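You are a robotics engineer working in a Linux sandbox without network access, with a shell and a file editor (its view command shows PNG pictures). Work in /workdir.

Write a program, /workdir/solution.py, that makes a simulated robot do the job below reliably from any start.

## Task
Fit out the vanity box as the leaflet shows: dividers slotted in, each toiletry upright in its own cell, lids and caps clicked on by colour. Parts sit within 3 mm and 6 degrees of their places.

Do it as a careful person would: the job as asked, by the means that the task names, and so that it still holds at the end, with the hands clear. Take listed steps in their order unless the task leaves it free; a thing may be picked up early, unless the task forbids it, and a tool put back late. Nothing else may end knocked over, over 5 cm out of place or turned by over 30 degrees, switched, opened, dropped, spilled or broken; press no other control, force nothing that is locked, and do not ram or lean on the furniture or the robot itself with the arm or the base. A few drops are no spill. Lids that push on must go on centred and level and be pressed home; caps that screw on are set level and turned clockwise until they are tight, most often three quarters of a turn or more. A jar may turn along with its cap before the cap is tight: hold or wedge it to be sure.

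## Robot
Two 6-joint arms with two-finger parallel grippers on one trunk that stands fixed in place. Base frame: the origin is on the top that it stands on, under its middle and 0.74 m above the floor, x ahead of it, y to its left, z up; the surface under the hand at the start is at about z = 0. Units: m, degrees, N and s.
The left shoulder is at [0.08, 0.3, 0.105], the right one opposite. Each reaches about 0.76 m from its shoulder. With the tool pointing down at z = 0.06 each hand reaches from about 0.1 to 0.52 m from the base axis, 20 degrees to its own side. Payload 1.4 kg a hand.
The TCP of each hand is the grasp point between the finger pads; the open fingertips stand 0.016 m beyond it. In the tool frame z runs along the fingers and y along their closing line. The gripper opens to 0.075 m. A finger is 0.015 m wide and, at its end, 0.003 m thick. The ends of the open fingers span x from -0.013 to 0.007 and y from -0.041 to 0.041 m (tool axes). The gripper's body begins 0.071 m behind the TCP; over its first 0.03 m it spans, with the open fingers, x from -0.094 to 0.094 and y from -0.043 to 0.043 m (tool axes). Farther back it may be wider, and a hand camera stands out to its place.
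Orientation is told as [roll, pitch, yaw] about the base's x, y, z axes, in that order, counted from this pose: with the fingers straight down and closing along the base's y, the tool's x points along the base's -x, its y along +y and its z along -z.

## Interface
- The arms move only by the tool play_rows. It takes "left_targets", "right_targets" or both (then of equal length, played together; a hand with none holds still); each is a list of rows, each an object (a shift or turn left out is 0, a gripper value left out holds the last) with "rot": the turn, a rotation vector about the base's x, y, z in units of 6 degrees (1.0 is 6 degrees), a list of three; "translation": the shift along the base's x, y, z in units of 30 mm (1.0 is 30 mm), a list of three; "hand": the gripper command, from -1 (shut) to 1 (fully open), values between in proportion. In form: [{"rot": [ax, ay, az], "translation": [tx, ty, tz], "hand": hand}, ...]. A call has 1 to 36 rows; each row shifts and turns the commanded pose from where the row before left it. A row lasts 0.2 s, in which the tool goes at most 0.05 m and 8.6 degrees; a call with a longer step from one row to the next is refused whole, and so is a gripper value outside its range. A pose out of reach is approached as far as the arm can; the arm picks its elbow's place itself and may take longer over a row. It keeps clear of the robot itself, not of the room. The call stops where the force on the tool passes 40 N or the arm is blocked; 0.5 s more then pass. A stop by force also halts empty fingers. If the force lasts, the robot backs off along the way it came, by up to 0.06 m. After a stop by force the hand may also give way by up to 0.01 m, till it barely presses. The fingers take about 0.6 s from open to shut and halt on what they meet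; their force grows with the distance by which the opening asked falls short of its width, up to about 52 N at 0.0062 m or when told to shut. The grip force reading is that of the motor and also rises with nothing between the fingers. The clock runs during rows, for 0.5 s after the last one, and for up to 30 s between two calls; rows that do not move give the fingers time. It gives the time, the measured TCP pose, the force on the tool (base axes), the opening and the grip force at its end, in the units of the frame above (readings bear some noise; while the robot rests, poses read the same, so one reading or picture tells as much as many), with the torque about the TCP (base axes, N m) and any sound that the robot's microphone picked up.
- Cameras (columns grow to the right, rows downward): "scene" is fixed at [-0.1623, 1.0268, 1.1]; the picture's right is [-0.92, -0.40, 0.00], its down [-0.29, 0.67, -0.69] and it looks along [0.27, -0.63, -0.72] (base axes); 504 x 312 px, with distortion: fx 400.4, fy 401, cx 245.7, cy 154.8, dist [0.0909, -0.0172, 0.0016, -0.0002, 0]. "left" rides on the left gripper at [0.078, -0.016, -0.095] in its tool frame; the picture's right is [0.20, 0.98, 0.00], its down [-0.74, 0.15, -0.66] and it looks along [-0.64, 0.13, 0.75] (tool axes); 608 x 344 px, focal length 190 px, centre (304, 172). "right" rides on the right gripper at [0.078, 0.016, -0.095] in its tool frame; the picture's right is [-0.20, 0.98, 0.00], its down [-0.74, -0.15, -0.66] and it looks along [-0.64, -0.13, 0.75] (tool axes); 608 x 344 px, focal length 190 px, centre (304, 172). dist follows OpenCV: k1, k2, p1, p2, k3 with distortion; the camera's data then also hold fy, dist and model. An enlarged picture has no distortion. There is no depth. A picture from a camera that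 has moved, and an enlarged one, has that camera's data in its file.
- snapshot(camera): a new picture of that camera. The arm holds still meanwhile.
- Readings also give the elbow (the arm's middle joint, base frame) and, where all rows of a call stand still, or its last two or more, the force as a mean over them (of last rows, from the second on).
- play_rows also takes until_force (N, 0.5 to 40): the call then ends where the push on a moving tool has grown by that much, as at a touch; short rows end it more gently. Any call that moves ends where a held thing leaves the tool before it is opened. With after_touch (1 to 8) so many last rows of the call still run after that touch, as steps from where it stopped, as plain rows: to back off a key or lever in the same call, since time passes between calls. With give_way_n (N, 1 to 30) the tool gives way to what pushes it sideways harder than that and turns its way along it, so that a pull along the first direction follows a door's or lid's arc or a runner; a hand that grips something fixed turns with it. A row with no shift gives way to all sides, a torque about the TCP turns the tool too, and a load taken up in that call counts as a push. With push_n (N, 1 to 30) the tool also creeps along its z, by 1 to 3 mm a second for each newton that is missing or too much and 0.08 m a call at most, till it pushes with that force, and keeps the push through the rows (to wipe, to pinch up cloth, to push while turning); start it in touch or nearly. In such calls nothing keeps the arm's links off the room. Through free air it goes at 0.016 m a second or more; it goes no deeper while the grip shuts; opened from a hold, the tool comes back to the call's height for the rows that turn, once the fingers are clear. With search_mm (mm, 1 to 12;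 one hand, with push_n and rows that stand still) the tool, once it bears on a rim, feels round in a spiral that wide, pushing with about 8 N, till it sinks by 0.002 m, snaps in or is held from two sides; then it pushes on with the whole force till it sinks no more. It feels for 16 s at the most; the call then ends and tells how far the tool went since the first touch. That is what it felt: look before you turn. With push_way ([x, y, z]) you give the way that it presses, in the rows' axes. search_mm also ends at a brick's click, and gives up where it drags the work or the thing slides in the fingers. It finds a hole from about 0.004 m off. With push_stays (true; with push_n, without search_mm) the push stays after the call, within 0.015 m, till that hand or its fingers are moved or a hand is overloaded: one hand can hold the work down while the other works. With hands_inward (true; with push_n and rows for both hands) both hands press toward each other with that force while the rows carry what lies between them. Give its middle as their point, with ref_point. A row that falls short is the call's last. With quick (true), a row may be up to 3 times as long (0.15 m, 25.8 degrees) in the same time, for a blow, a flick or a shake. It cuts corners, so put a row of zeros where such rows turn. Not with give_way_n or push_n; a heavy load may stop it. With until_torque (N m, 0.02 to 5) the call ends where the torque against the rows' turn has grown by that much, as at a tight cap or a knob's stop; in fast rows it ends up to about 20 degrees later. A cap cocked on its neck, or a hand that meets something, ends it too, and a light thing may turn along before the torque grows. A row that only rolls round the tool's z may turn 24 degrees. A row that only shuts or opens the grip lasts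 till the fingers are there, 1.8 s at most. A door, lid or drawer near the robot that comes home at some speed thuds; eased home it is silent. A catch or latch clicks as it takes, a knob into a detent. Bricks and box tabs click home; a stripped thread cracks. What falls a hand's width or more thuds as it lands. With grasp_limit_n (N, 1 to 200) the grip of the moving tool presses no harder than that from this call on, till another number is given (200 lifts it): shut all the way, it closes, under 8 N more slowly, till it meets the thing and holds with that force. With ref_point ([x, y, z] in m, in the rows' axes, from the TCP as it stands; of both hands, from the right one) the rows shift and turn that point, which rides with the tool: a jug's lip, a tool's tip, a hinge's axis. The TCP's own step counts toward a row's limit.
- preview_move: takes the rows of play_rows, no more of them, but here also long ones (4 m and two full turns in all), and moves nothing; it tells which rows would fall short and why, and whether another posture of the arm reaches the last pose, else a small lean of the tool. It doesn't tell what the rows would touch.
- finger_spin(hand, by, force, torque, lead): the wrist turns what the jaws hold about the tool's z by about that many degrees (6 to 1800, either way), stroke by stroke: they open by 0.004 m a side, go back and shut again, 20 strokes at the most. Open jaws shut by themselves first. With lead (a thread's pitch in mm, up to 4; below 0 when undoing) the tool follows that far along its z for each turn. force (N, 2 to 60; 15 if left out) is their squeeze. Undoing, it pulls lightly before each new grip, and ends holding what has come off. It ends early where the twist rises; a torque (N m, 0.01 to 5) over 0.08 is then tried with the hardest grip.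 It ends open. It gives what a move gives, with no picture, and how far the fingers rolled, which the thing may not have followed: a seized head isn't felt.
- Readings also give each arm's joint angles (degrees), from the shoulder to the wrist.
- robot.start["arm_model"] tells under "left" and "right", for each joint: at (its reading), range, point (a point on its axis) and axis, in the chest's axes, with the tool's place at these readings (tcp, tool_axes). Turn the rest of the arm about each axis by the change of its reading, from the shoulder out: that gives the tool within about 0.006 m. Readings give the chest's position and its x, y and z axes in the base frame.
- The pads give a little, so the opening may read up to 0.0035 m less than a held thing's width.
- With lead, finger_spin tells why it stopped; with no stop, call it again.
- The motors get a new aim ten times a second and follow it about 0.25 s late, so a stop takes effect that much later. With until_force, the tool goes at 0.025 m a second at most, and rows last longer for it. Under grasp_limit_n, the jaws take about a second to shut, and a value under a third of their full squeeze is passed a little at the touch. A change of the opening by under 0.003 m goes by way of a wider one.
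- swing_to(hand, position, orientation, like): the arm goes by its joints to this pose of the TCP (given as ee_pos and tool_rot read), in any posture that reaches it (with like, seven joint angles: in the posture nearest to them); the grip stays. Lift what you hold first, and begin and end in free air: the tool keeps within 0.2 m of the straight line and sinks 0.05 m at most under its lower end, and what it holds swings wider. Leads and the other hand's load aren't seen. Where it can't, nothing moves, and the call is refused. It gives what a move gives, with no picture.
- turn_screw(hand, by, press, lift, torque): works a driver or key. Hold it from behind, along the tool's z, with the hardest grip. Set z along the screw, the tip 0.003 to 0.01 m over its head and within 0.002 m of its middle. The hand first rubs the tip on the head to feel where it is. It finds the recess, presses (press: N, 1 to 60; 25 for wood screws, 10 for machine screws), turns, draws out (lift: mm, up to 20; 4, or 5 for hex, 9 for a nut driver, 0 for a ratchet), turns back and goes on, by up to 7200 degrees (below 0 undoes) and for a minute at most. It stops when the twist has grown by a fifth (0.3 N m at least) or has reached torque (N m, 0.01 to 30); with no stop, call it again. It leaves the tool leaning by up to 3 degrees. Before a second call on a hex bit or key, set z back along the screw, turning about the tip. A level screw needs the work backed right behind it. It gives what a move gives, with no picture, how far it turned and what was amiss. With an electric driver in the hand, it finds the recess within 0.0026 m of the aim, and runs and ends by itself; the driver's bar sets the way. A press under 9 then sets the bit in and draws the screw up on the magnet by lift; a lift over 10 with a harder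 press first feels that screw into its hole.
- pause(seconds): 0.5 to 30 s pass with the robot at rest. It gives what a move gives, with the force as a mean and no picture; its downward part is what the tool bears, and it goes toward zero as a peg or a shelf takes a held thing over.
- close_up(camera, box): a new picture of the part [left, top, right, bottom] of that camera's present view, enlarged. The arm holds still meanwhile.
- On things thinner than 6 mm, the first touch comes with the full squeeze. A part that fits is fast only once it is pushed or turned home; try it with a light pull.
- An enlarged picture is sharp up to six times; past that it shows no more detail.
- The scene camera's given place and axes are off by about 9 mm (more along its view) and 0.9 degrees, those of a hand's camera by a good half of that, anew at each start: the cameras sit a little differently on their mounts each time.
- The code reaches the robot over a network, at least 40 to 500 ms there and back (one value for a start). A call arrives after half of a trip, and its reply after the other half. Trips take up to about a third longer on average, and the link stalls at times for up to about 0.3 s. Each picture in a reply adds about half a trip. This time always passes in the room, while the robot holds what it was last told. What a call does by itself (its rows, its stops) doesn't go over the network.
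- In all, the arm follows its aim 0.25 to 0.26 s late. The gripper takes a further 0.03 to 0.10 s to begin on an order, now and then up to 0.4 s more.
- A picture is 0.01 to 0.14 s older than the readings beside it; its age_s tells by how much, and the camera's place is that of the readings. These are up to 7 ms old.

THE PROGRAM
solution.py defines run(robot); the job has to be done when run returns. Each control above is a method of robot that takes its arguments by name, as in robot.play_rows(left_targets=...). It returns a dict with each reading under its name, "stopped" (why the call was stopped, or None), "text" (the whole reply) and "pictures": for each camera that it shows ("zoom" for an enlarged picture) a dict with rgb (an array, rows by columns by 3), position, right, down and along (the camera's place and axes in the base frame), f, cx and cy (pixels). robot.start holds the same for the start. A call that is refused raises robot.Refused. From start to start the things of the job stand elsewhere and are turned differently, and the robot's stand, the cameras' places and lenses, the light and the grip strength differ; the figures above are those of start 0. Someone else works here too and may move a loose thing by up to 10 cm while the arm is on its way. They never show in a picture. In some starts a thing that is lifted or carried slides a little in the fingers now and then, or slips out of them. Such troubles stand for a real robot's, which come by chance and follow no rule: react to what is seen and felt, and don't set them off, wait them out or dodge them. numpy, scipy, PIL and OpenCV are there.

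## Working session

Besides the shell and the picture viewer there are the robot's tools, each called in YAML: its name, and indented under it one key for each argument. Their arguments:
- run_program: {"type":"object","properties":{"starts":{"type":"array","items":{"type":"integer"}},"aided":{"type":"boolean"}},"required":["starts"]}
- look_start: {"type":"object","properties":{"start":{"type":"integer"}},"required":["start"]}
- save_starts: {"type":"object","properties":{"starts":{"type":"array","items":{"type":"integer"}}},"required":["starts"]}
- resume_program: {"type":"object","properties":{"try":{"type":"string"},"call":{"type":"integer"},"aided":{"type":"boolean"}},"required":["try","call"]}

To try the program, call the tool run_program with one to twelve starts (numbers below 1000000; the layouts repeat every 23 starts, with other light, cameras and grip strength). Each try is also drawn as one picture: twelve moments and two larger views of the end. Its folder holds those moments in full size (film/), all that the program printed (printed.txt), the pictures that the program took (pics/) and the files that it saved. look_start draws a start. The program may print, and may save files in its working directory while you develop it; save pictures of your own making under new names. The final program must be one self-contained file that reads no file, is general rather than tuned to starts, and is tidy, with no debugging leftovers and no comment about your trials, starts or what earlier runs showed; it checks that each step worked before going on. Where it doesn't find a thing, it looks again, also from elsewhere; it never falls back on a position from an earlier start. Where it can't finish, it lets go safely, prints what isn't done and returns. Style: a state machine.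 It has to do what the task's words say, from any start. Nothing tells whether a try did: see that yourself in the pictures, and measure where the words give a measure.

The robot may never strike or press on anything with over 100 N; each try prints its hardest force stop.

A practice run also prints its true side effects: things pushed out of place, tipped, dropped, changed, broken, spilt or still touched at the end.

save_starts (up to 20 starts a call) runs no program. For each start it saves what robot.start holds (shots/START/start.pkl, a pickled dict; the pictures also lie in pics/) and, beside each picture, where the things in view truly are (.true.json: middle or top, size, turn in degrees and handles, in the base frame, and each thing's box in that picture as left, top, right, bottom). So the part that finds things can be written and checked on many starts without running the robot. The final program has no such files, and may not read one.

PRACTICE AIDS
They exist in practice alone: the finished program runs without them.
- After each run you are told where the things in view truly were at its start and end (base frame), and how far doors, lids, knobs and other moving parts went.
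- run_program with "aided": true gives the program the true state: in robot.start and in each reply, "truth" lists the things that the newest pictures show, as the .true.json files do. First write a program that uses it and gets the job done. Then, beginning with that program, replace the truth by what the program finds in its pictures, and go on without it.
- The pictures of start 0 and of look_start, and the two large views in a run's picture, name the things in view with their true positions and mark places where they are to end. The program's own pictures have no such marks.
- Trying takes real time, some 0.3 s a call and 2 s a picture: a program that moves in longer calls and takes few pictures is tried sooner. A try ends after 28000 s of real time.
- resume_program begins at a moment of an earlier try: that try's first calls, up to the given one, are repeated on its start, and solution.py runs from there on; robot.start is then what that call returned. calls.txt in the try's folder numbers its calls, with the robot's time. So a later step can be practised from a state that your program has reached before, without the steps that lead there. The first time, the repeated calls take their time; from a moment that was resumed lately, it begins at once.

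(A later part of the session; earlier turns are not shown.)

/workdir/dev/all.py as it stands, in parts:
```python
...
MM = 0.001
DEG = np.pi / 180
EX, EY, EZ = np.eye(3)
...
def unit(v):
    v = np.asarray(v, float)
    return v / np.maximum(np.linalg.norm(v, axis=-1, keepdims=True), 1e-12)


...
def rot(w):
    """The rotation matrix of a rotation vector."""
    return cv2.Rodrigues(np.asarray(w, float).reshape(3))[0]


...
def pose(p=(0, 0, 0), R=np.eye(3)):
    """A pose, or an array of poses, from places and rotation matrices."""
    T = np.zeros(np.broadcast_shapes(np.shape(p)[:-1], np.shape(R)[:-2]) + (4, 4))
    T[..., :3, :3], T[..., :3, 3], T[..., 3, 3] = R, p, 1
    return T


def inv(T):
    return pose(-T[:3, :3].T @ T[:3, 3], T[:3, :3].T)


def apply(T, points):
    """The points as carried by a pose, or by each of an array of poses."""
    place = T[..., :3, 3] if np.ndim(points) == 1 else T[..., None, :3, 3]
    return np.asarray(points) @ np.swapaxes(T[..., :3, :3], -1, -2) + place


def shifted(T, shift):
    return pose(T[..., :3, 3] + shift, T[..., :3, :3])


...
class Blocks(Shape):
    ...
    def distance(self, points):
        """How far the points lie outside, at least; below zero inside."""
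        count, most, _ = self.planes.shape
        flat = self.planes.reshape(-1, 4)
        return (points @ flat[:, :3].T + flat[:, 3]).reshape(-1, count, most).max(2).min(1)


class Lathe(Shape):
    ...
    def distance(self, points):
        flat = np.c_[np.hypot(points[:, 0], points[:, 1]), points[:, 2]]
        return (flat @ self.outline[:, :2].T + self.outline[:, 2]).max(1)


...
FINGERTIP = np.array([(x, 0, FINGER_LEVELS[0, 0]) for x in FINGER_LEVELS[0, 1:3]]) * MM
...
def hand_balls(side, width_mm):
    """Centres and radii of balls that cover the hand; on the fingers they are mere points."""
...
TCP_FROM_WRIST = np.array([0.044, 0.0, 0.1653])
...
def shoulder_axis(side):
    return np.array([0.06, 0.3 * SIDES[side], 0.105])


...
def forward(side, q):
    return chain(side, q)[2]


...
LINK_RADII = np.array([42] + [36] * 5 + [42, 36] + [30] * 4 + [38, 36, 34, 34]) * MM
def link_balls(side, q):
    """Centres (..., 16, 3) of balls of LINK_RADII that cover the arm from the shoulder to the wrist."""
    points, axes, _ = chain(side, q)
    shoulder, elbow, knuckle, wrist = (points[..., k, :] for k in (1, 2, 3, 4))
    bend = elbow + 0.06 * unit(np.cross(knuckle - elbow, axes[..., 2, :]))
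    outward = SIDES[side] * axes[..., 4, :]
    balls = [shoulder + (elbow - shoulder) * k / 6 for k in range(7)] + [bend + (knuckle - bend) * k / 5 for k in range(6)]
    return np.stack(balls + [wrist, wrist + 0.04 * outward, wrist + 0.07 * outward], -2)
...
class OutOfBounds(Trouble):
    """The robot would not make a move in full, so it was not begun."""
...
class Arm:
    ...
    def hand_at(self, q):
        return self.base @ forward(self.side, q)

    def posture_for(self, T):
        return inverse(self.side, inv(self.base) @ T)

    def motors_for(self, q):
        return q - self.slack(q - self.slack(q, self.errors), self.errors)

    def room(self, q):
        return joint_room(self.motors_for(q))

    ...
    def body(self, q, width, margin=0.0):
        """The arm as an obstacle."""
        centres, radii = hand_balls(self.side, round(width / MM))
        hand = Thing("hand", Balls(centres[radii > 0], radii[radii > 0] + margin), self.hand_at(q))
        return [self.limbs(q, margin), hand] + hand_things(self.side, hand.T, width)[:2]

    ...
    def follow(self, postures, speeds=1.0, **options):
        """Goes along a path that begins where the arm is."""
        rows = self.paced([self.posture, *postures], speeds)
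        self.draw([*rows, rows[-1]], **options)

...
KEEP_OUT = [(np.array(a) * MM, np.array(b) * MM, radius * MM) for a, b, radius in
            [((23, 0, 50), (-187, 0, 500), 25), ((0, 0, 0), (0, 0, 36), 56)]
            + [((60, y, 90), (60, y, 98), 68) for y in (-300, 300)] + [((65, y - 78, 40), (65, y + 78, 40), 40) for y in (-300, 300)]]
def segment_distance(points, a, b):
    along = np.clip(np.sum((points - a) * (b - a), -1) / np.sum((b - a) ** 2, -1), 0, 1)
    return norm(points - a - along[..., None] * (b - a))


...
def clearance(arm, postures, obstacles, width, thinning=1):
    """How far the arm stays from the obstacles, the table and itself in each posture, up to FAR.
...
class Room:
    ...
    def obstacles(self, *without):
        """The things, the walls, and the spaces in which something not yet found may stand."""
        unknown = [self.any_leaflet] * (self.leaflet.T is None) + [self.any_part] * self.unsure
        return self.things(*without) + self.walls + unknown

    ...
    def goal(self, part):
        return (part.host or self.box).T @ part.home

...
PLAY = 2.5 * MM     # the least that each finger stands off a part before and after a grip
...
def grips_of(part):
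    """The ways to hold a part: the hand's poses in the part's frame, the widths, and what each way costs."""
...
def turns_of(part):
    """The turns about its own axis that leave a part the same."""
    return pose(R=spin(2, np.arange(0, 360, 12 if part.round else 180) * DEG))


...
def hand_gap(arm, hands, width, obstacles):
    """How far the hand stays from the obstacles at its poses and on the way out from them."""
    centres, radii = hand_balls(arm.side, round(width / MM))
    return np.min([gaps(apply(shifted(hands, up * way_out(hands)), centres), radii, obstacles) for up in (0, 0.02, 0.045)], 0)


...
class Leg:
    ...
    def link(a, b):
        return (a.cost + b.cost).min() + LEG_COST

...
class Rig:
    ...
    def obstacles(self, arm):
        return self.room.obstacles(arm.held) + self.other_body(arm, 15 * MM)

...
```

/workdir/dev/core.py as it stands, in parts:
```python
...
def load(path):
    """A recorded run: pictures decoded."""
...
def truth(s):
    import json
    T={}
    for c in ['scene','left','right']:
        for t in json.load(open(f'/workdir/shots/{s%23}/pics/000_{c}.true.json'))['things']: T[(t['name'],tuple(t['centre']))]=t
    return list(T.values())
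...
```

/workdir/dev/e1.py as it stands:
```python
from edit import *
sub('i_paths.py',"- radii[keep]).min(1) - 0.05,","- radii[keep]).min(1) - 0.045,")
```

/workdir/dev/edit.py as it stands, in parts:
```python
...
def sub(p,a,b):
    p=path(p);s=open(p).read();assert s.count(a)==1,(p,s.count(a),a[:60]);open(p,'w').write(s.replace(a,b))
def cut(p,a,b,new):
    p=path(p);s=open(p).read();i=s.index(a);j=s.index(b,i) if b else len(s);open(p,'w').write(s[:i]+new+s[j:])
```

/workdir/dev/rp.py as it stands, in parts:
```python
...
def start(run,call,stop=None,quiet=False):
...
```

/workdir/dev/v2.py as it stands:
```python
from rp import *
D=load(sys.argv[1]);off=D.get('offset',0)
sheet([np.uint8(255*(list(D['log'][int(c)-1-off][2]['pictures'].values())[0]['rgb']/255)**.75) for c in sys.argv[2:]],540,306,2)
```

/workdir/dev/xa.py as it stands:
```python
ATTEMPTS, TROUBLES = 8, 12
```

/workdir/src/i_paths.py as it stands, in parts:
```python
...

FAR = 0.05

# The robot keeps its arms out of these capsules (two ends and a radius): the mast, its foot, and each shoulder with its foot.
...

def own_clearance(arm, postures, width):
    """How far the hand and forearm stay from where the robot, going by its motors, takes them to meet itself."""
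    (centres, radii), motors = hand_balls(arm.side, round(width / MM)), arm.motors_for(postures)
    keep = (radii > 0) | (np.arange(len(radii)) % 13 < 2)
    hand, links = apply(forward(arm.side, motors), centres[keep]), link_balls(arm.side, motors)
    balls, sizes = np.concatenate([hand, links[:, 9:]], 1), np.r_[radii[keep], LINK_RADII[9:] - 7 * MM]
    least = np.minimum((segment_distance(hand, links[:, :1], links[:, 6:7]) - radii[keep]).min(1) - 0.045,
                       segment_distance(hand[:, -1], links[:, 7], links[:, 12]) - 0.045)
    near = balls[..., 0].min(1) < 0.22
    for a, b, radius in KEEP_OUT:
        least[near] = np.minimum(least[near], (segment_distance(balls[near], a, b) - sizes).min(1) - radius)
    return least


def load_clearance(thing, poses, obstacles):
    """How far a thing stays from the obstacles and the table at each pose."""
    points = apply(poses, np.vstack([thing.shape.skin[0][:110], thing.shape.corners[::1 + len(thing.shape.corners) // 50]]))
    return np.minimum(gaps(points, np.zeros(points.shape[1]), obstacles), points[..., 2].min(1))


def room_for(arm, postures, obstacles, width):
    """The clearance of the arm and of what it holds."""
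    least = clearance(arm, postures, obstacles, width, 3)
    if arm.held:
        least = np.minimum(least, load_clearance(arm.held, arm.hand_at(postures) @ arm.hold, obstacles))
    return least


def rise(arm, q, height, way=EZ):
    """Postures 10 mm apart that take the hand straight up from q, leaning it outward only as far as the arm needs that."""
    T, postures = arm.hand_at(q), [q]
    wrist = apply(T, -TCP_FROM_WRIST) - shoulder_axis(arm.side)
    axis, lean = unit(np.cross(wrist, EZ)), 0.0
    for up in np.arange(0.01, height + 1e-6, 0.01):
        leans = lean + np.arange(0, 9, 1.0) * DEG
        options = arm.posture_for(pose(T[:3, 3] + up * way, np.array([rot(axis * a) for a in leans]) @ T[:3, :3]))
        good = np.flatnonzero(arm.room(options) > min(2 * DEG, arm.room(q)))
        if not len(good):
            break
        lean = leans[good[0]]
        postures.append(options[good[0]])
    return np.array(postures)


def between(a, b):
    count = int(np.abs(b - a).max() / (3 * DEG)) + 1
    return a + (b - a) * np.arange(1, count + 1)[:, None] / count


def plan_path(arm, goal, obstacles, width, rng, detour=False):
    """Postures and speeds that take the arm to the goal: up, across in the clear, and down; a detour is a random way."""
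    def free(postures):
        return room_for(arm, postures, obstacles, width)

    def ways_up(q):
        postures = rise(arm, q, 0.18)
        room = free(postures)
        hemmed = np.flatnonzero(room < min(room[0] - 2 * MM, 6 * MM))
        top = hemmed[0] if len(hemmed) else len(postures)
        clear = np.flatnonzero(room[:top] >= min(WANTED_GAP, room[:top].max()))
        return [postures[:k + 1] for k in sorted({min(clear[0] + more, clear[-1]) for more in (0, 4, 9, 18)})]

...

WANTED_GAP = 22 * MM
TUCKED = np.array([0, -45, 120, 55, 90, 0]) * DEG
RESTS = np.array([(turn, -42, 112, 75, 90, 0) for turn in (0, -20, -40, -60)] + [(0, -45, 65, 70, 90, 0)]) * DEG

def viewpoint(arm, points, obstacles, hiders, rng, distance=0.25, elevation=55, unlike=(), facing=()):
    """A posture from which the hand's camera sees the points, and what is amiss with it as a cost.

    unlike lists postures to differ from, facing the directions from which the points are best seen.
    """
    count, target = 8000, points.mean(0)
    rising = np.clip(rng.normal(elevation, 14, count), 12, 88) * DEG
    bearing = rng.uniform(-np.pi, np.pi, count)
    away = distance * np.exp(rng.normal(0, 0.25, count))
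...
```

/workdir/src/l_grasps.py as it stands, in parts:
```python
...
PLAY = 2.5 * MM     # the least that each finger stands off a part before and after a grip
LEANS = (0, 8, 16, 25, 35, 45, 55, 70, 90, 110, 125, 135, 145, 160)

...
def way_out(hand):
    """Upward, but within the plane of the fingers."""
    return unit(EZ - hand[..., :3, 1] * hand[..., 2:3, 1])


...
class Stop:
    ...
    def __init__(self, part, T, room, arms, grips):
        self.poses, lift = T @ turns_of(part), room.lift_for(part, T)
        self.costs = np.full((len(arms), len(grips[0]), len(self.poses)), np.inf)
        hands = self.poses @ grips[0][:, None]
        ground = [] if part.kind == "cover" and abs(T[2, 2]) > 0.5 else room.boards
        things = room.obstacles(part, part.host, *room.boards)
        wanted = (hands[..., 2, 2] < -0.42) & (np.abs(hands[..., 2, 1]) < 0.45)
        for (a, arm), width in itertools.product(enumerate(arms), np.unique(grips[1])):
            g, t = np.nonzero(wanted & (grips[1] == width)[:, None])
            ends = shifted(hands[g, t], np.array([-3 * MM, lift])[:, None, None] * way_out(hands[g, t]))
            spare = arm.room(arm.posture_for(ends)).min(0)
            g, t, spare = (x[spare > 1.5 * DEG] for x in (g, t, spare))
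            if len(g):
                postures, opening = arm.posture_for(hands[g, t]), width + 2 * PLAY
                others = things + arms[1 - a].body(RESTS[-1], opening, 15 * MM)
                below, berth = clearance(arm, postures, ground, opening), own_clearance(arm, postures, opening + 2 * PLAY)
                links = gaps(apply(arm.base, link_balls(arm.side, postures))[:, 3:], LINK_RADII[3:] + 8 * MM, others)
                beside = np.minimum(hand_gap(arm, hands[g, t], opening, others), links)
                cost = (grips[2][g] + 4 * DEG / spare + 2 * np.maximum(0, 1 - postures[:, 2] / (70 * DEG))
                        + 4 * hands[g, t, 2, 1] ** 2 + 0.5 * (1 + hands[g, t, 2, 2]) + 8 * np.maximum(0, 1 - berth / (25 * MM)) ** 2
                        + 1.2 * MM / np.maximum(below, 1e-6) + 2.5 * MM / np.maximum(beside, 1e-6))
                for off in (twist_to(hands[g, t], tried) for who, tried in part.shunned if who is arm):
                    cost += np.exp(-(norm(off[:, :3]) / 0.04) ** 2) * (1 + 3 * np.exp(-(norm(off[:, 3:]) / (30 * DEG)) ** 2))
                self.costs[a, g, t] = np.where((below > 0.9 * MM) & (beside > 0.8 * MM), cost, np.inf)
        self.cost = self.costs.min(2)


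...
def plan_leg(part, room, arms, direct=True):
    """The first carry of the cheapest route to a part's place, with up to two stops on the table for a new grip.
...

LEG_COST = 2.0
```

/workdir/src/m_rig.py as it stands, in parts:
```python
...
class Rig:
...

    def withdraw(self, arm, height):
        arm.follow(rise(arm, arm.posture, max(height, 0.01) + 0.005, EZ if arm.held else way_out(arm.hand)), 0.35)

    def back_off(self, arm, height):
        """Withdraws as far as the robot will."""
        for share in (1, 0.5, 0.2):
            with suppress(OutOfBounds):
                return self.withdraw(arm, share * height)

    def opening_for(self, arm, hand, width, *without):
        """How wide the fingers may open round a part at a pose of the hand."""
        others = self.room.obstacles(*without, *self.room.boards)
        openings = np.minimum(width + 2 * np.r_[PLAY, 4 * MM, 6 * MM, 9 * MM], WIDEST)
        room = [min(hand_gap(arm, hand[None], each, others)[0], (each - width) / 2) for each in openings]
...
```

View /workdir/runs/026_start59/film.png

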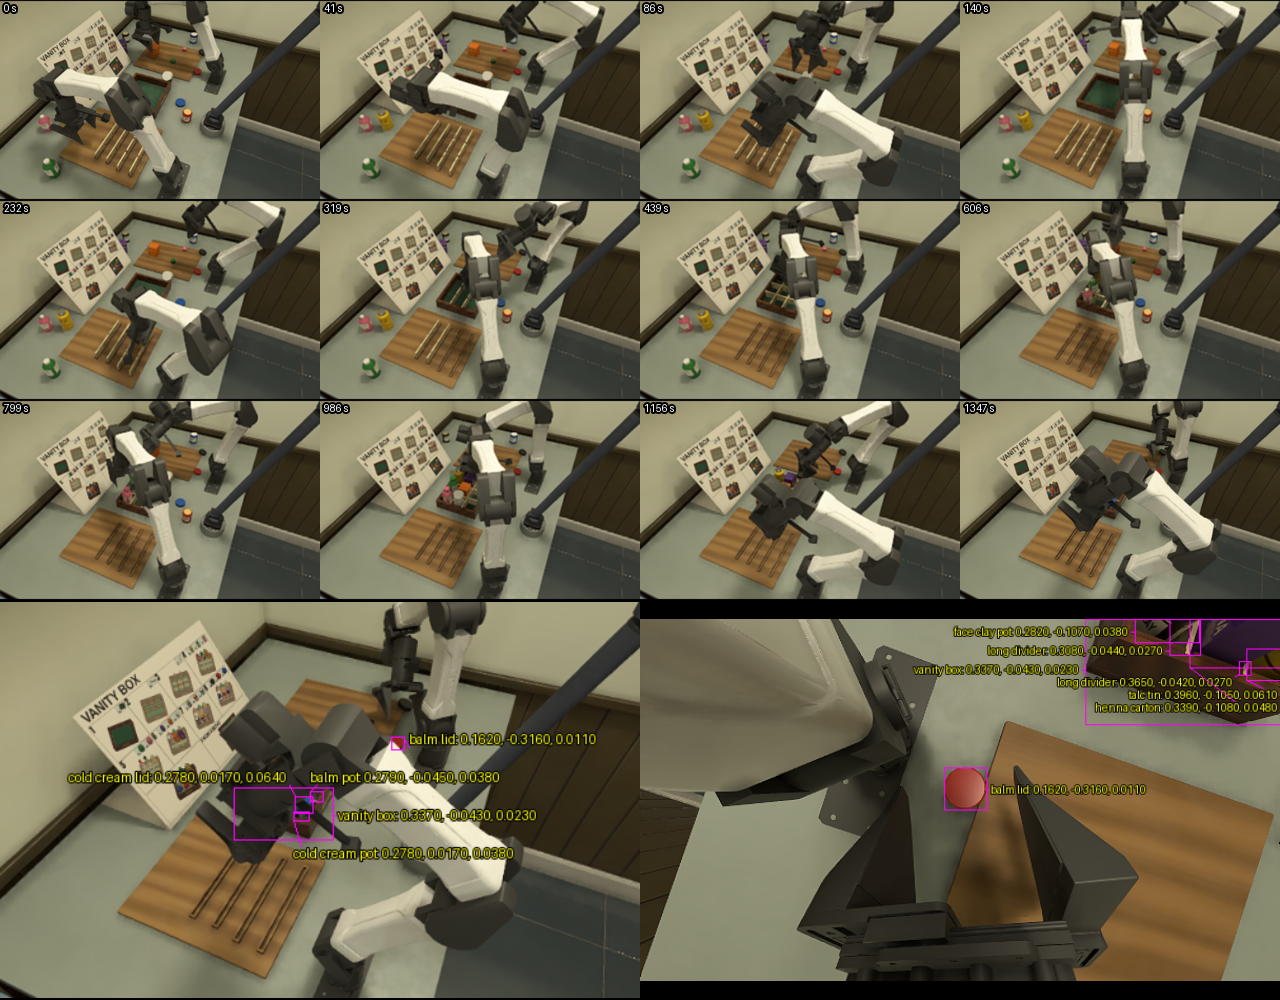

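```bash
cd /workdir/dev && cat rp.py && python - <<'E'
from rp import *
job,state=start('026_start54',129,quiet=True)
part=job.part;room=job.room;arms=job.arms;arm=job.leg.arm
print(state.__name__,arm.width,job.leg.width)
grips=grips_of(part)
grips=[np.concatenate([each,[extra]]) for each,extra in zip(grips,(inv(arm.hold),arm.width+2*MM,0))]
T=room.goal(part);poses=T@turns_of(part);hands=poses@inv(arm.hold)
print(hands.round(3))
for h in hands:
    q=arm.posture_for(h);op=arm.width+2*MM+2*PLAY
    print((q/DEG).round(),arm.room(q)/DEG,arm.room(arm.posture_for(shifted(h,0.048*EZ)))/DEG,clearance(arm,q[None],room.boards,op),hand_gap(arm,h[None],op,room.obstacles(part,*room.boards)))
print(job.leg.end@job.leg.grip, (arm.posture_for(job.leg.end@job.leg.grip)/DEG).round())
E
python v2.py 026_start59 920 923
```

```text
"""Replays the pictures of a recorded run from a checkpoint; motions are skipped. FITS collects every fit."""
from core import *
import core
class R: log=[]
FITS=[];CUR=dict(i=0,D=None)
class End(BaseException): pass
def advance(link,to_picture=True):
    D=CUR['D'];off=D.get('offset',0)
    while True:
        if CUR['i']-off>=len(D['log']) or CUR['i']>=CUR['stop']: raise End
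        n,k,r,_=D['log'][CUR['i']-off]
        if n in('snapshot','close_up') and not to_picture: break
        CUR['i']+=1
        if isinstance(r,str) or n=='preview_move': continue
        link.reading.update(r)
        if n in('snapshot','close_up'): break
    for a in link.arms:
        if a.held: a.held.T=a.hand@a.hold
    return k,r
def look(self,points=None):
    k,r=advance(self.link);assert k['camera']==self.side,(CUR['i'],k,self.side)
    s=Shot(list(r["pictures"].values())[0],self,None if points is None else norm(points.mean(0)-(self.hand@self.mount)[:3,3]));s.call=CUR['i'];return s
def moved(arm):
    try: advance(arm.link,False)
    except End: pass
Arm.look=look
for n in('send','draw','settle','follow','glide','press','relax','open_to','play'): setattr(Arm,n,lambda s,*a,**k:moved(s))
Rig.go=lambda s,arm,*a,**k:moved(arm)
Rig.hover=lambda s,arm,*a,**k:moved(arm)
Rig.descend=lambda s,arm,*a,**k:moved(arm) or 0
Rig.withdraw=lambda s,arm,*a,**k:moved(arm)
Rig.viewpoint=lambda s,arm,*a,**k:(arm.posture,0)
_init=Fit.__init__
def init(s,views,world,free,marks=(),stages=((1,7),(0,5),(0,2.5))):
    s.before={m:m.T for m in free};_init(s,views,world,free,marks,stages)
    s.after={m:m.T for m in list(free)+list(views)+list(world)};s.call=CUR['i'];s.free,s.marks,s.stages=free,marks,stages;FITS.append(s)
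Fit.__init__=init
_cache={}
def start(run,call,stop=None,quiet=False):
    if run not in _cache: _cache[run]=load(run)
    D=CUR['D']=_cache[run];CUR['i']=call
    later=sorted(c for c in D['states'] if c>call);CUR['stop']=stop or (later[0] if later else 10**9)
    core.REC=R;core.checkpoint=lambda j,s:None;core.say=(lambda *a:None) if quiet else lambda *a:print(f"[{CUR['i']}]",*a)
    class Rob:
        class Refused(Exception): pass
    FITS.clear()
    return restore(Rob(),pickle.loads(D['states'][call]))
def step(state):
    try: return state()
    except End: pass
    except Trouble as e: core.say('TROUBLE',e)
def show(fit,view,crop=None,scale=2,gamma=0.7):
    """Expected edge points after the fit: green where matched, red where not."""
    for m,T in fit.after.items(): m.T=T
    im=cv2.resize(np.uint8(255*(view.rgb/255)**gamma),None,fx=scale,fy=scale,interpolation=cv2.INTER_CUBIC);allu=[]
    for t in fit.things:
        P,uv,ac,pa,_=expected_edges(view,t,view.hiders+fit.world)
        if not len(uv): continue
        off,mer=seen_edges(view,uv,ac,pa,3);good=(mer*(np.abs(off)<1.1)).max(1)/0.3
        for u,g in zip(uv,np.minimum(good,1)): cv2.circle(im,tuple(np.int32(np.round(((u+0.5)*scale-0.5)*16))),16,(int(255*(1-g)),int(255*g),0),-1,cv2.LINE_AA,4)
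        allu+=list(uv)
    if crop and allu:
        lo=np.maximum(np.min(allu,0)-crop,0)*scale;hi=(np.max(allu,0)+crop)*scale;im=im[int(lo[1]):int(hi[1]),int(lo[0]):int(hi[0])]
    return im
def sheet(ims,w=400,h=300,cols=3):
    out=[]
    for i in ims:
        s=min(w/i.shape[1],h/i.shape[0]);i=cv2.resize(i,None,fx=s,fy=s,interpolation=cv2.INTER_AREA if s<1 else cv2.INTER_CUBIC)[:h,:w]
        c=np.zeros((h,w,3),np.uint8);c[:i.shape[0],:i.shape[1]]=i;out.append(c)
    tile(out,cols=cols,rgb=True)
carry 0.0042 0.005
[[[-0.067  0.998 -0.003  0.4  ]
  [ 0.998  0.067  0.01   0.018]
  [ 0.01  -0.002 -1.     0.041]
  [ 0.     0.     0.     1.   ]]

 [[ 0.067 -0.998  0.     0.4  ]
  [-0.998 -0.067 -0.011  0.018]
  [ 0.011  0.    -1.     0.041]
  [ 0.     0.     0.     1.   ]]]
[ 44.  51.  52.  78.  90. -43.] 11.853262882428394 -1.777381991287998 [0.025] [0.014]
[ 35.  34.  81.  65.  89. 129.] -11.110461615103715 -11.031883794600892 [0.025] [0.014]
[[ 0.035 -0.999 -0.014  0.2  ]
 [-0.988 -0.037  0.147  0.346]
 [-0.147  0.008 -0.989  0.041]
 [ 0.     0.     0.     1.   ]] [-24. -25. 143.  60.  98.  68.]
```

View /workdir/dev/a.png

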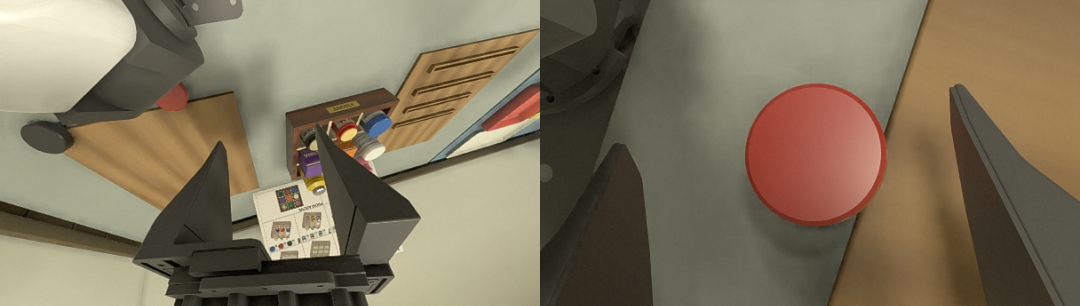

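```bash
cd /workdir && for s in 59 61 57 56; do echo "--- $s"; grep -v drift runs/026_start$s/say.txt | grep -v "== " | grep -B4 -A6 -E "TROUBLE (the fingers do not|it does not go|no clear)" | cut -c1-200 | head -60; done; grep -h "check" runs/026_start*/say.txt | grep -v "==" | grep -c False; grep -h -c "== seek" runs/026_start*/say.txt
```

```text
--- 59
[577] recognise ['0.78/1102/0.33/t53', '0.16/965/0.61/t91', '0.26/850/0.47/t76', '0.27/1026/0.39/t18', '0.26/1032/0.44/t168', '0.21/458/0.37/t90', '0.18/1012/0.42/t90', '0.17/742/0.34/t90', '0.14/1023
[577] ink [] [0 0]
[577] off plan [-5.4  0.4  1.2 -1.4  1.4 -2. ]
[584] grasp miss [ 0.1 -2.5  4.6 -0.8  0.1 -0.4] opening 64
[584] TROUBLE the fingers do not get round it
[587] cotton bud tub right final [5.3 1.7 1.3] lean 25 [-5.  0. 58.]
[592] recognise ['0.85/862/0.55/t52', '0.46/758/0.52/t63', '0.85/858/0.46/t52', '0.36/710/0.52/t90', '0.36/702/0.66/t90', '0.32/718/0.68/t90']
[592] ink [0.1961 0.0069] [33 33]
[592] off plan [ 5.8 -0.1  3.   1.7 -1.6  2.3]
[595] grasp miss [-0.5 -0.5  2.3  0.1  0.   0.4] opening 58
[596] width -2.6
--
[788] face clay pot right final [8.5 2.1 2.5] lean 45 [-8.  0. 50.]
[794] recognise ['0.84/1164/0.26/t1', '0.17/1302/0.45/t38', '0.12/1074/0.36/t92', '0.49/960/0.14/t176', '0.84/1171/0.23/t1', '0.89/1170/0.25/t0', '0.89/1166/0.25/t0', '0.20/964/0.44/t90', '0.67/952/0.
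[794] off plan [-4.4 -0.7  1.9 -0.3 -0.3  0. ]
[801] grasp miss [ 2.1 -1.2  4.5  0.2  0.  -0.1] opening 63
[801] TROUBLE the fingers do not get round it
[804] face clay pot right final [10.6  3.5  2.5] lean 45 [-8.  0. 50.]
[807] recognise ['0.70/1204/0.47/t1', '0.71/1182/0.51/t1', '0.73/1189/0.46/t1', '0.26/984/0.39/t95', '0.46/969/0.30/t175', '0.78/1191/0.44/t0', '0.78/1188/0.42/t0', '0.78/1188/0.40/t0', '0.30/1166/0.2
[807] off plan [-0.2 -1.8  0.9  0.3 -0.2  0. ]
[810] grasp miss [-0.3 -0.2  2.3  0.2  0.4  0.2] opening 63
[811] width -1.3
[818] register 0.82/2680 [ 0.7 -0.5  2.2 -0.1 -0.  -0. ]
--
[920] TROUBLE there is no room for the hand
[920] balm lid right final [16.9 11.6  1.8] lean -45 [ 8.  0. 17.]
[923] recognise ['0.99/840/0.53/t11', '0.58/890/0.69/t23', '0.52/978/0.76/t166', '0.99/835/0.64/t10', '0.51/980/0.69/t168', '0.19/672/0.41/t71', '0.97/850/0.57/t0', '0.99/848/0.55/t0', '0.44/1178/0.73
[923] off plan [ 0.7  0.4  4.4  1.9 -1.1  0.3]
[927] TROUBLE the fingers do not get round it
[932] balm lid right final [20.6 16.   1.8] lean -25 [ 5.  0. 19.]
[932] TROUBLE there is no room for the hand
[935] preview right (row 4: the arm would meet the robot's body; short by 0.003 m and 1.0 degrees; no clear po 7
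[936] preview right (row 4: the arm would meet the robot's body; short by 0.003 m and 1.0 degrees; no clear po 7
[937] balm lid right final [24.5 19.6  1.8] lean -35 [ 6.  0. 18.]
[937] TROUBLE there is no room for the hand
--- 61
[534] recognise ['0.78/742/0.56/t88', '0.58/942/0.68/t94', '0.48/778/0.51/t84', '0.81/758/0.58/t90', '0.60/950/0.54/t90', '0.57/932/0.63/t90']
[534] ink [0.1574 0.0155] [34 34]
[534] off plan [-4.   6.1  3.   0.   0.4  0. ]
[541] grasp miss [-1.   0.9  8.3 -1.3 -3.3  0.4] opening 64
[541] TROUBLE the fingers do not get round it
[545] cotton bud tub right final [10.6  3.2  1.1] lean 45 [-8.  0. 63.]
[548] recognise ['0.73/765/0.59/t90', '0.51/1075/0.67/t95', '0.82/808/0.48/t89', '0.79/762/0.54/t90', '0.55/965/0.56/t90', '0.78/762/0.54/t90']
[548] ink [0.1668 0.0129] [34 34]
[548] off plan [0.8 0.3 3.2 0.  0.5 0.1]
[551] grasp miss [ 0.2 -0.4  3.2 -0.1  0.2 -0.3] opening 64
[552] width -2.0
--- 57
[812] register 0.86/2098 [-0.1 -3.3  1.2 -0.2 -0.2  0.3]
[813] inspect ['0.60/2024']
[813] check True [-0.1  0.7  0.2  0.  -0.  -0. ] TRUE [ 0.1 -0.8  0.5]
[813] cold cream lid left final [7.  2.1 1.8] lean 16 [-3.  0. 20.]
[813] TROUBLE no clear way
[813] cold cream lid left final [8.1 2.1 1.8] lean -16 [ 3.  0. 18.]
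[818] recognise ['0.95/958/0.86/t0', '0.94/962/0.98/t0', '0.53/1000/0.92/t179', '0.94/962/0.89/t0', '0.54/1015/0.95/t179', '1.00/952/0.82/t0', '1.00/950/0.97/t0', '0.57/998/0.93/t180', '0.99/952/0.90/
[818] off plan [-2.7  0.4  2.6  1.1 -0.6 -0. ]
[825] grasp miss [-0.4 -0.8 -0.2 -0.2 -0.1 -0.8] opening 65
[826] width -1.7
[834] register 0.73/2861 [ 2.4 -2.  -2.8  0.2  0.8  0.2]
--
[948] host [ 0.1 -0.4  0.9 -0.6 -0.   0. ]
[953] line up 10 [ 0.1 -0.4 -0.1  1.8 -1.2 -0. ]
[956] line up 6 [-0.2 -0.8  0.3  1.9 -1.4 -0.1]
[958] seated 5.2 [ 1.3 -0.6  5.2  0.3 -0.3  0. ]
[958] TROUBLE it does not go over its neck
[970] register 0.78/2555 [-0.4  0.   0.4 -0.  -0.1  0. ]
[972] register 0.84/2533 [ 1.1 -0.8 -0.9  0.1  0.1 -0.1]
[973] held ['0.89/1300', '0.71/1280'] [ 0.  -0.  -0.   0.2 -0.2  0.1]
[976] line up 14 [-0.1 -0.3  0.2  0.3  0.3  0.2]
[977] register 0.78/2622 [-1.5  1.1 -0.9 -0.1  0.   0.2]
[979] register 0.79/2445 [ 2.7 -1.7  0.3  0.1 -0.  -0.2]
--- 56
[890] balm lid left final [6.3 1.6 1.9] lean -8 [ 2.  0. 18.]
[896] recognise ['0.90/945/1.10/t1', '0.90/918/1.07/t1', '0.90/838/1.06/t0', '0.53/895/1.07/t173', '0.58/960/1.04/t179', '0.95/945/1.10/t0', '0.95/938/1.09/t0', '0.95/938/1.05/t0', '0.63/965/1.02/t180
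[896] off plan [-0.6  4.8 -3.3  6.3  2.6 -0. ]
[896] balm lid left final [6.6 1.6 1.9] lean -16 [ 3.  0. 18.]
[896] TROUBLE no clear way
[899] balm lid right final [6.8 1.6 1.9] lean -25 [ 5.  0. 17.]
[904] recognise ['0.98/788/-0.79/t4', '0.00/0/0.00/t75', '1.04/775/-0.81/t0', '0.05/0/0.00/t90']
[918] found balm lid [1.09 1.06 1.03 1.02 0.98]
[918] balm lid left  [18.5  3.7  1.9] lean -135 [ 8.  0. -2.]
[923] recognise ['0.60/660/0.73/t178', '0.59/658/0.80/t178', '0.93/545/0.79/t1', '0.94/542/0.79/t1', '0.59/668/0.79/t178', '0.53/778/0.73/t179', '0.55/782/0.79/t179', '0.98/552/0.79/t1', '0.98/545/0.7
[923] off plan [  -4.3    2.8  -17.3 -169.6   49.     2. ]
2
7
0
2
0
0
1
0
0
```

```bash
cd /workdir && grep -v drift runs/026_start57/say.txt | awk -F'[][]' '$2>=880 && $2<=1000' | cut -c1-160; cd dev; python v2.py 026_start56 896 904 923 
```

```text
[883] grasp miss [-0.2  0.  -0.5  0.5 -0.1  0. ] opening 61
[884] width -1.1
[886] == carry t=1427
[891] == put_on t=1442
[895] register 0.77/2693 [-2.1  0.2  0.4 -0.  -0.5 -0. ]
[897] register 0.77/1716 [-0.1  1.2  0.3  0.   0.1  0.2]
[898] held ['0.89/1322', '0.68/1294'] [-0.7  0.1 -0.6  0.1 -0.1  0.1]
[906] line up 14 [ 0.6  0.4  0.5  0.9  0.  -0.2]
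[907] register 0.78/2548 [-1.8  1.6 -0.   0.   0.1  0.3]
[909] register 0.84/1608 [ 2.7 -0.9  0.5 -0.   0.  -0. ]
[910] held ['0.86/1150', '0.63/703'] [ 0.   0.   0.  -0.1  0.  -0. ]
[910] host [ 0.  -0.2  0.7 -0.1 -0.   0. ]
[918] line up 10 [ 0.8 -0.4  1.4  0.4 -1.6 -0.4]
[921] line up 6 [ 0.8 -0.2  2.5  0.7 -1.9 -0. ]
[923] seated 7.3 [ 1.7 -0.8  7.3  0.  -0.6 -0. ]
[928] line up 14 [-0.2 -0.4 -0.1  0.1  0.8  0.2]
[929] register 0.74/2699 [ 0.2 -0.4  0.9  0.1  0.  -0.1]
[931] register 0.83/1661 [ 2.3 -0.6 -1.1 -0.1 -0.  -0. ]
[932] held ['0.84/1062', '0.61/691'] [-0.3 -0.1  0.1  0.1 -0.1  0. ]
[932] host [-0.2  0.2  0.9 -0.5 -0.1  0. ]
[935] line up 10 [-0.2  0.3 -0.3  0.6  1.6 -0. ]
[936] line up 6 [-0.2 -0.2  1.1  0.2  1.8 -0. ]
[938] seated 7.5 [-0.5  1.2  7.5  0.4 -0.6 -0. ]
[944] line up 14 [-0.5 -1.2 -1.4  1.4 -1.6  0. ]
[945] register 0.76/2954 [ 1.7 -0.9 -1.1 -0.2  0.  -0.2]
[947] register 0.81/1632 [ 0.3  0.7  0.7  0.  -0.   0.1]
[948] held ['0.85/1075', '0.56/564'] [ 0.2  0.1 -0.2 -0.2  0.2 -0.1]
[948] host [ 0.1 -0.4  0.9 -0.6 -0.   0. ]
[953] line up 10 [ 0.1 -0.4 -0.1  1.8 -1.2 -0. ]
[956] line up 6 [-0.2 -0.8  0.3  1.9 -1.4 -0.1]
[958] seated 5.2 [ 1.3 -0.6  5.2  0.3 -0.3  0. ]
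[958] TROUBLE it does not go over its neck
[958] == recover t=1518
[961] == resume t=1521
[961] == replan t=1521
[961] == carry t=1521
[966] == put_on t=1537
[970] register 0.78/2555 [-0.4  0.   0.4 -0.  -0.1  0. ]
[972] register 0.84/2533 [ 1.1 -0.8 -0.9  0.1  0.1 -0.1]
[973] held ['0.89/1300', '0.71/1280'] [ 0.  -0.  -0.   0.2 -0.2  0.1]
[976] line up 14 [-0.1 -0.3  0.2  0.3  0.3  0.2]
[977] register 0.78/2622 [-1.5  1.1 -0.9 -0.1  0.   0.2]
[979] register 0.79/2445 [ 2.7 -1.7  0.3  0.1 -0.  -0.2]
[980] held ['0.86/1190', '0.63/730'] [ 0.   0.   0.  -0.1  0.2 -0.1]
[980] host [ 0.4 -0.3  0.8 -0.3 -0.2  0. ]
[986] line up 10 [-0.2  0.1  0.7 -0.5 -0.8  0.3]
[988] line up 6 [ 0.3  0.6  0.7 -0.1 -0.9 -0. ]
[989] seated -0.1 [-0.2  0.2 -0.1  0.1 -0.1 -0.1]
[990] press 5 [-2.1  0.5 -2.1 -0.5  0.7  0.1] [-4.6, -10.0, 4.6] False
[991] press 9 [-2.2 -0.4 -4.1 -0.6  0.9  0.1] [-3.2, -5.7, 9.9] True
[991] == release t=1572
[995] == check t=1578
[997] register 0.72/3068 [ 0.5 -0.4  1.5  0.3  0.  -0. ]
[999] register 0.84/2360 [ 1.7 -1.6 -1.9 -0.1 -0.1 -0.2]
[1000] inspect ['0.79/1666']
[1000] check True [ 0.5  0.   0.9 -0.1 -0.2  0. ] TRUE [-0.  -0.  -1.8]
[1000] == choose t=1579
[1000] == approach t=1579
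[1000] face clay lid right final [6.7 1.6 1.7] lean 25 [-5.  0. 19.]
```

View /workdir/dev/a.png

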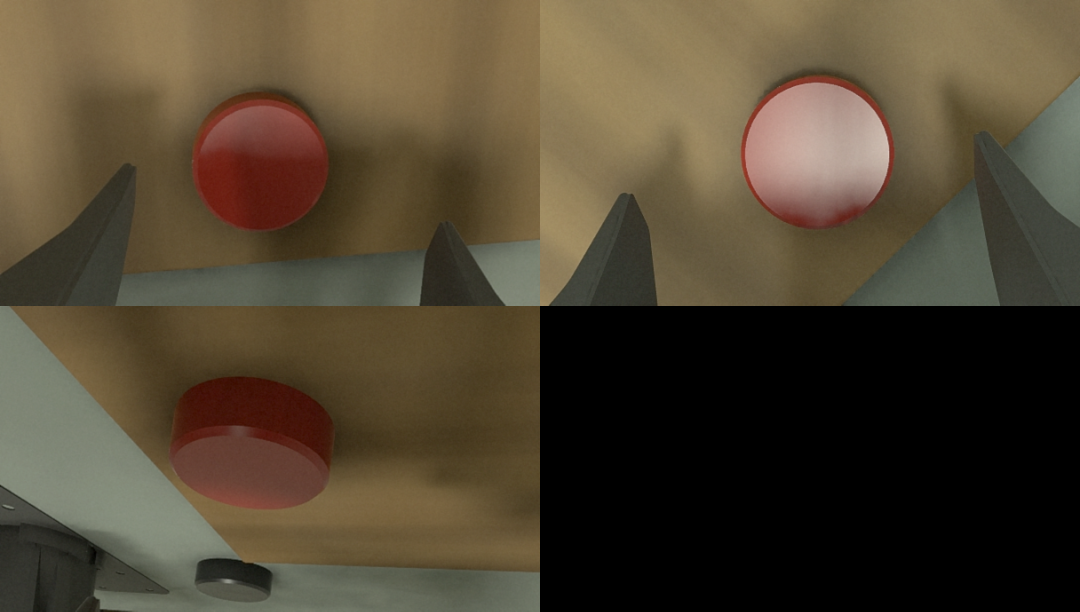

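```bash
cd /workdir/dev && python - <<'E'
from rp import *
job,state=start('026_start59',923,quiet=True)
part=job.part;room=job.room;arm=job.leg.arm;leg=job.leg
print(state.__name__,job.seen.round(4),part.T.round(4))
hand=job.seen@leg.grip
print('tips planned',[apply(hand,FINGERTIP+s*0.031*EY).round(4) for s in(-1,1)])
D=load('026_start59')
def comps(arm,q,width=0.06):
    postures=q[None]
    (centres, radii), motors = hand_balls(arm.side, round(width / MM)), arm.motors_for(postures)
    keep = (radii > 0) | (np.arange(len(radii)) % 13 < 2)
    hand, links = apply(forward(arm.side, motors), centres[keep]), link_balls(arm.side, motors)
    balls, sizes = np.concatenate([hand, links[:, 9:]], 1), np.r_[radii[keep], LINK_RADII[9:] - 7 * MM]
    d=(segment_distance(hand, links[:, :1], links[:, 6:7]) - radii[keep])[0]-0.045
    out=[('upper',d.min().round(3),centres[keep][d.argmin()].round(3)),('fore',(segment_distance(hand[:, -1], links[:, 7], links[:, 12]) - 0.045).round(3))]
    for a,b,r in KEEP_OUT:
        d=(segment_distance(balls,a,b)-sizes)[0]-r
        if d.min()<0.04: out.append((a,d.min().round(3),d.argmin()))
    return out
for c in(922,927,932,937,941,943,963):
    job.rig.link.reading.update(D['log'][c-1][2])
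    tips=np.vstack([apply(arm.hand,FINGERTIP+s*arm.width/2*EY) for s in(-1,1)])
    print(c,arm.width,tips.round(3).tolist() if c==927 else '',room.boards[1].distance(tips).round(4),comps(arm,arm.posture))
print(room.boards[1].T.round(3))
print([t for t in D['log'][922][2]['truth'] if 'lid' in t['name']] if not isinstance(D['log'][922][2]['truth'],dict) else D['log'][922][2]['truth'])
print(D['log'][944][2]['text'])
E
```

```text
grasp [[ 0.452  0.874 -0.179  0.155]
 [-0.887  0.461  0.006 -0.317]
 [ 0.088  0.156  0.984  0.008]
 [ 0.     0.     0.     1.   ]] [[ 0.452  0.874 -0.179  0.155]
 [-0.887  0.461  0.006 -0.317]
 [ 0.088  0.156  0.984  0.004]
 [ 0.     0.     0.     1.   ]]
tips planned [array([[ 0.127, -0.331,  0.006],
       [ 0.122, -0.324,  0.013]]), array([[ 0.181, -0.302,  0.015],
       [ 0.176, -0.295,  0.022]])]
922 0.0745  [0.058 0.063 0.053 0.06 ] [('upper', np.float64(0.002), array([ 0.086,  0.018, -0.104])), ('fore', array([0.111])), (array([ 0.06, -0.3 ,  0.09]), np.float64(0.005), np.int64(12)), (array([ 0.065, -0.378,  0.04 ]), np.float64(0.011), np.int64(0))]
927 0.0605 [[0.126, -0.331, 0.016], [0.122, -0.324, 0.023], [0.18, -0.304, 0.025], [0.175, -0.297, 0.032]] [0.045 0.05  0.017 0.024] [('upper', np.float64(0.003), array([ 0.086,  0.018, -0.104])), ('fore', array([0.124])), (array([ 0.06, -0.3 ,  0.09]), np.float64(0.024), np.int64(23)), (array([ 0.065, -0.378,  0.04 ]), np.float64(0.013), np.int64(23))]
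932 0.0605  [0.049 0.054 0.054 0.062] [('upper', np.float64(0.0), array([ 0.086,  0.018, -0.104])), ('fore', array([0.11])), (array([ 0.06, -0.3 ,  0.09]), np.float64(0.007), np.int64(12)), (array([ 0.065, -0.378,  0.04 ]), np.float64(0.013), np.int64(0))]
937 0.0605  [0.055 0.062 0.064 0.071] [('upper', np.float64(0.0), array([ 0.086,  0.018, -0.104])), ('fore', array([0.105])), (array([ 0.06, -0.3 ,  0.09]), np.float64(0.004), np.int64(12)), (array([ 0.065, -0.378,  0.04 ]), np.float64(0.014), np.int64(0))]
941 0.0605  [0.064 0.071 0.074 0.081] [('upper', np.float64(0.0), array([ 0.086,  0.018, -0.104])), ('fore', array([0.101])), (array([ 0.06, -0.3 ,  0.09]), np.float64(0.001), np.int64(12)), (array([ 0.065, -0.378,  0.04 ]), np.float64(0.016), np.int64(0))]
943 0.0605  [0.068 0.075 0.078 0.085] [('upper', np.float64(0.001), array([ 0.086,  0.018, -0.104])), ('fore', array([0.099])), (array([ 0.06, -0.3 ,  0.09]), np.float64(0.002), np.int64(12)), (array([ 0.065, -0.378,  0.04 ]), np.float64(0.018), np.int64(0))]
963 0.0745  [0.067 0.074 0.08  0.086] [('upper', np.float64(0.0), array([ 0.086,  0.018, -0.104])), ('fore', array([0.099])), (array([ 0.06, -0.3 ,  0.09]), np.float64(0.002), np.int64(12)), (array([ 0.065, -0.378,  0.04 ]), np.float64(0.018), np.int64(0))]
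[[ 1.    -0.004  0.     0.331]
 [ 0.004  1.     0.    -0.371]
 [-0.    -0.     1.     0.   ]
 [ 0.     0.     0.     1.   ]]
[]
right hand would fall short: row 2, 3 (row 2: the arm would meet the robot's body; short by 0.004 m and 2.0 degrees; no clear posture reaches the last pose from here; it does with the tool turned by [-8.0, 10.0, 8.0] degrees about the base axes)
```

```bash
cd /workdir/dev && cat edit.py && cat > e2.py <<'E'
from edit import *
cut('i_paths.py','def own_clearance(','def load_clearance(','''def own_clearance(arm, postures, width):
    """How far the hand and forearm stay from the rest of the robot: as the robot reckons by its motors, and in truth."""
    (centres, radii), angles = hand_balls(arm.side, round(width / MM)), np.concatenate([arm.motors_for(postures), postures])
    keep = (radii > 0) | (np.arange(len(radii)) % 13 < 2)
    hand, links = apply(forward(arm.side, angles), centres[keep]), link_balls(arm.side, angles)
    balls, sizes = np.concatenate([hand, links[:, 9:]], 1), np.r_[radii[keep], LINK_RADII[9:] - 7 * MM]
    least = np.minimum((segment_distance(hand, links[:, :1], links[:, 6:7]) - radii[keep]).min(1),
                       segment_distance(hand[:, -1], links[:, 7], links[:, 12])) - 0.045
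    near = balls[..., 0].min(1) < 0.22
    for a, b, radius in KEEP_OUT:
        least[near] = np.minimum(least[near], (segment_distance(balls[near], a, b) - sizes).min(1) - radius)
    return np.minimum(least[:len(postures)], least[len(postures):] + 10 * MM)


''')
cut('i_paths.py','def rise(','def between(','''def rise(arm, q, height, way=EZ, berth=BERTH):
    """Postures 10 mm apart that take the hand straight up from q.

    Only as far as the arm needs that, the hand leans outward, or slides within the plane of its fingers to give the
    robot's body a berth.
    """
    T, postures = arm.hand_at(q), [q]
    wrist = apply(T, -TCP_FROM_WRIST) - shoulder_axis(arm.side)
    axis, across, lean, slide = unit(np.cross(wrist, EZ)), unit(np.cross(T[:3, 1], EZ)), 0.0, 0.0
    for up in np.arange(0.01, height + 1e-6, 0.01):
        leans, found = lean + np.arange(0, 9, 1.0) * DEG, []
        turns = np.array([rot(axis * a) for a in leans]) @ T[:3, :3]
        for aside in slide + np.array([0, 4, -4, 8, -8, 12, -12]) * MM:
            options = arm.posture_for(pose(T[:3, 3] + up * way + aside * across, turns))
            for k in np.flatnonzero(arm.room(options) > min(2 * DEG, arm.room(q)))[:1]:
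                gap = own_clearance(arm, options[k:k + 1], max(arm.width, 0.06))[0]
                found.append((min(gap, berth) - 0.1 * abs(aside - slide), gap, leans[k], aside, options[k]))
            if not found or found[-1][1] >= berth:
                break
        if not found:
            break
        _, _, lean, slide, posture = max(found, key=lambda each: each[0])
        postures.append(posture)
    return np.array(postures)


''')
sub('i_paths.py','FAR = 0.05\n','FAR, WANTED_GAP, BERTH = 50 * MM, 22 * MM, 12 * MM\nTUCKED = np.array([0, -45, 120, 55, 90, 0]) * DEG\nRESTS = np.array([(turn, -42, 112, 75, 90, 0) for turn in (0, -20, -40, -60)] + [(0, -45, 65, 70, 90, 0)]) * DEG\n')
cut('i_paths.py','WANTED_GAP = 22 * MM\n','def viewpoint(','')
sub('i_paths.py','def plan_path(arm, goal, obstacles, width, rng, detour=False):\n    """Postures and speeds that take the arm to the goal: up, across in the clear, and down; a detour is a random way."""',
 'def plan_path(arm, goal, obstacles, width, rng, detour=0):\n    """Postures and speeds that take the arm to the goal: up, across in the clear, and down.\n\n    A detour is a random way, and the higher its number, the wider the berth it gives the robot\'s body.\n    """')
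sub('i_paths.py','postures = rise(arm, q, 0.18)','postures = rise(arm, q, 0.18, EZ, (1 + detour) * BERTH)')
sub('l_grasps.py','        ground = [] if part.kind == "cover" and abs(T[2, 2]) > 0.5 else room.boards\n','')
sub('l_grasps.py','clearance(arm, postures, ground, opening)','clearance(arm, postures, room.boards, opening)')
sub('l_grasps.py','\n\nLEG_COST = 2.0\n','')
sub('l_grasps.py','LEANS = (','LEG_COST = 2.0\nLEANS = (')
sub('m_rig.py','''    def withdraw(self, arm, height):
        arm.follow(rise(arm, arm.posture, max(height, 0.01) + 0.005, EZ if arm.held else way_out(arm.hand)), 0.35)

    def back_off(self, arm, height):
        """Withdraws as far as the robot will."""
        for share in (1, 0.5, 0.2):
            with suppress(OutOfBounds):
                return self.withdraw(arm, share * height)
''','''    def withdraw(self, arm, height):
        """Goes up, with a wider berth for the robot's body if the robot asks for that."""
        for berth in (BERTH, 3 * BERTH):
            with suppress(OutOfBounds):
                return arm.follow(rise(arm, arm.posture, max(height, 0.01) + 0.005, EZ if arm.held else way_out(arm.hand), berth), 0.35)
        raise OutOfBounds("the hand cannot go up")

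    def back_off(self, arm, height):
        """Withdraws as far as the robot will."""
        for share in (1, 0.5, 0.2):
            with suppress(OutOfBounds):
                return self.withdraw(arm, share * height)
''')
E
python e2.py; tail -c 300 ../src/l_grasps.py; cd /workdir && ./build.sh dev dev/xa.py && cd dev && cat > z10.py <<'E'
from rp import *
import time
job,state=start('026_start59',923,quiet=True)
part=job.part;room=job.room;arms=job.arms;arm=job.leg.arm
D=load('026_start59');keep=dict(job.rig.link.reading)
job.rig.link.reading.update(D['log'][926][2]);print('stopped, to boards',clearance(arm,arm.posture[None],room.boards,arm.width),hand_gap(arm,arm.hand[None],arm.width,room.boards))
job.rig.link.reading.update(D['log'][962][2]);t=time.time();P=rise(arm,arm.posture,0.18);print(time.time()-t,own_clearance(arm,P,0.075).round(3),arm.hand_at(P)[:,:3,3].round(3))
job.rig.link.reading.update(keep)
for k in range(4):
    leg=plan_leg(part,room,arms)
    if not leg: print('none');break
    a=leg.arm;h=leg.start@leg.grip;P=rise(a,a.posture_for(h),0.105,way_out(h))
    print(a.side,leg.final,np.round(leg.note,1),h[:3,2].round(2),(P[0]/DEG).round(),own_clearance(a,P,0.075).round(3),room_for(a,P,room.obstacles(),0.075).round(3))
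    part.shunned.append((a,h))
E
python z10.py
```

```text
def path(p): return '/workdir/src/'+p+('' if p.endswith('.py') else '.py')
def sub(p,a,b):
    p=path(p);s=open(p).read();assert s.count(a)==1,(p,s.count(a),a[:60]);open(p,'w').write(s.replace(a,b))
def cut(p,a,b,new):
    p=path(p);s=open(p).read();i=s.index(a);j=s.index(b,i) if b else len(s);open(p,'w').write(s[:i]+new+s[j:])
 min(cost for cost, _ in routes) < least + 9:
                break
    cost, first = min(routes, key=lambda route: route[0])
    if cost == np.inf:
        return None
    leg = Leg(arms, grips, start, first, first is end)
    leg.note = cost, start.cost.min(), end.cost.min()  # dev
    return leg
stopped, to boards [0.003] [0.008]
0.021910429000854492 [-0.     0.005] [[ 0.147 -0.33   0.096]
 [ 0.152 -0.34   0.106]]
right True [13.9  9.1  1.8] [-0.    0.55 -0.84] [-54.   2. 143.  63.  72.  13.] [-0.007 -0.003  0.003  0.007  0.012  0.013  0.014  0.015  0.015  0.015  0.013] [-0.007 -0.003  0.003  0.007  0.012  0.013  0.014  0.015  0.015  0.015  0.013]
right True [17.6 13.   1.8] [ 0.05  0.4  -0.91] [-52. -11. 148.  61.  73.  18.] [-0.008 -0.003  0.003  0.007  0.012  0.012  0.014  0.015  0.016  0.016  0.017] [-0.008 -0.003  0.003  0.007  0.012  0.012  0.014  0.015  0.016  0.016  0.017]
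right True [21.5 16.7  1.8] [-0.    0.55 -0.84] [-54.   2. 143.  63.  72.  13.] [-0.007 -0.003  0.003  0.007  0.012  0.013  0.014  0.015  0.015  0.015  0.013] [-0.007 -0.003  0.003  0.007  0.012  0.013  0.014  0.015  0.015  0.015  0.013]
right True [25.3 20.6  1.8] [ 0.05  0.4  -0.91] [-52. -11. 148.  61.  73.  18.] [-0.008 -0.003  0.003  0.007  0.012  0.012  0.014  0.015  0.016  0.016  0.017] [-0.008 -0.003  0.003  0.007  0.012  0.012  0.014  0.015  0.016  0.016  0.017]
```

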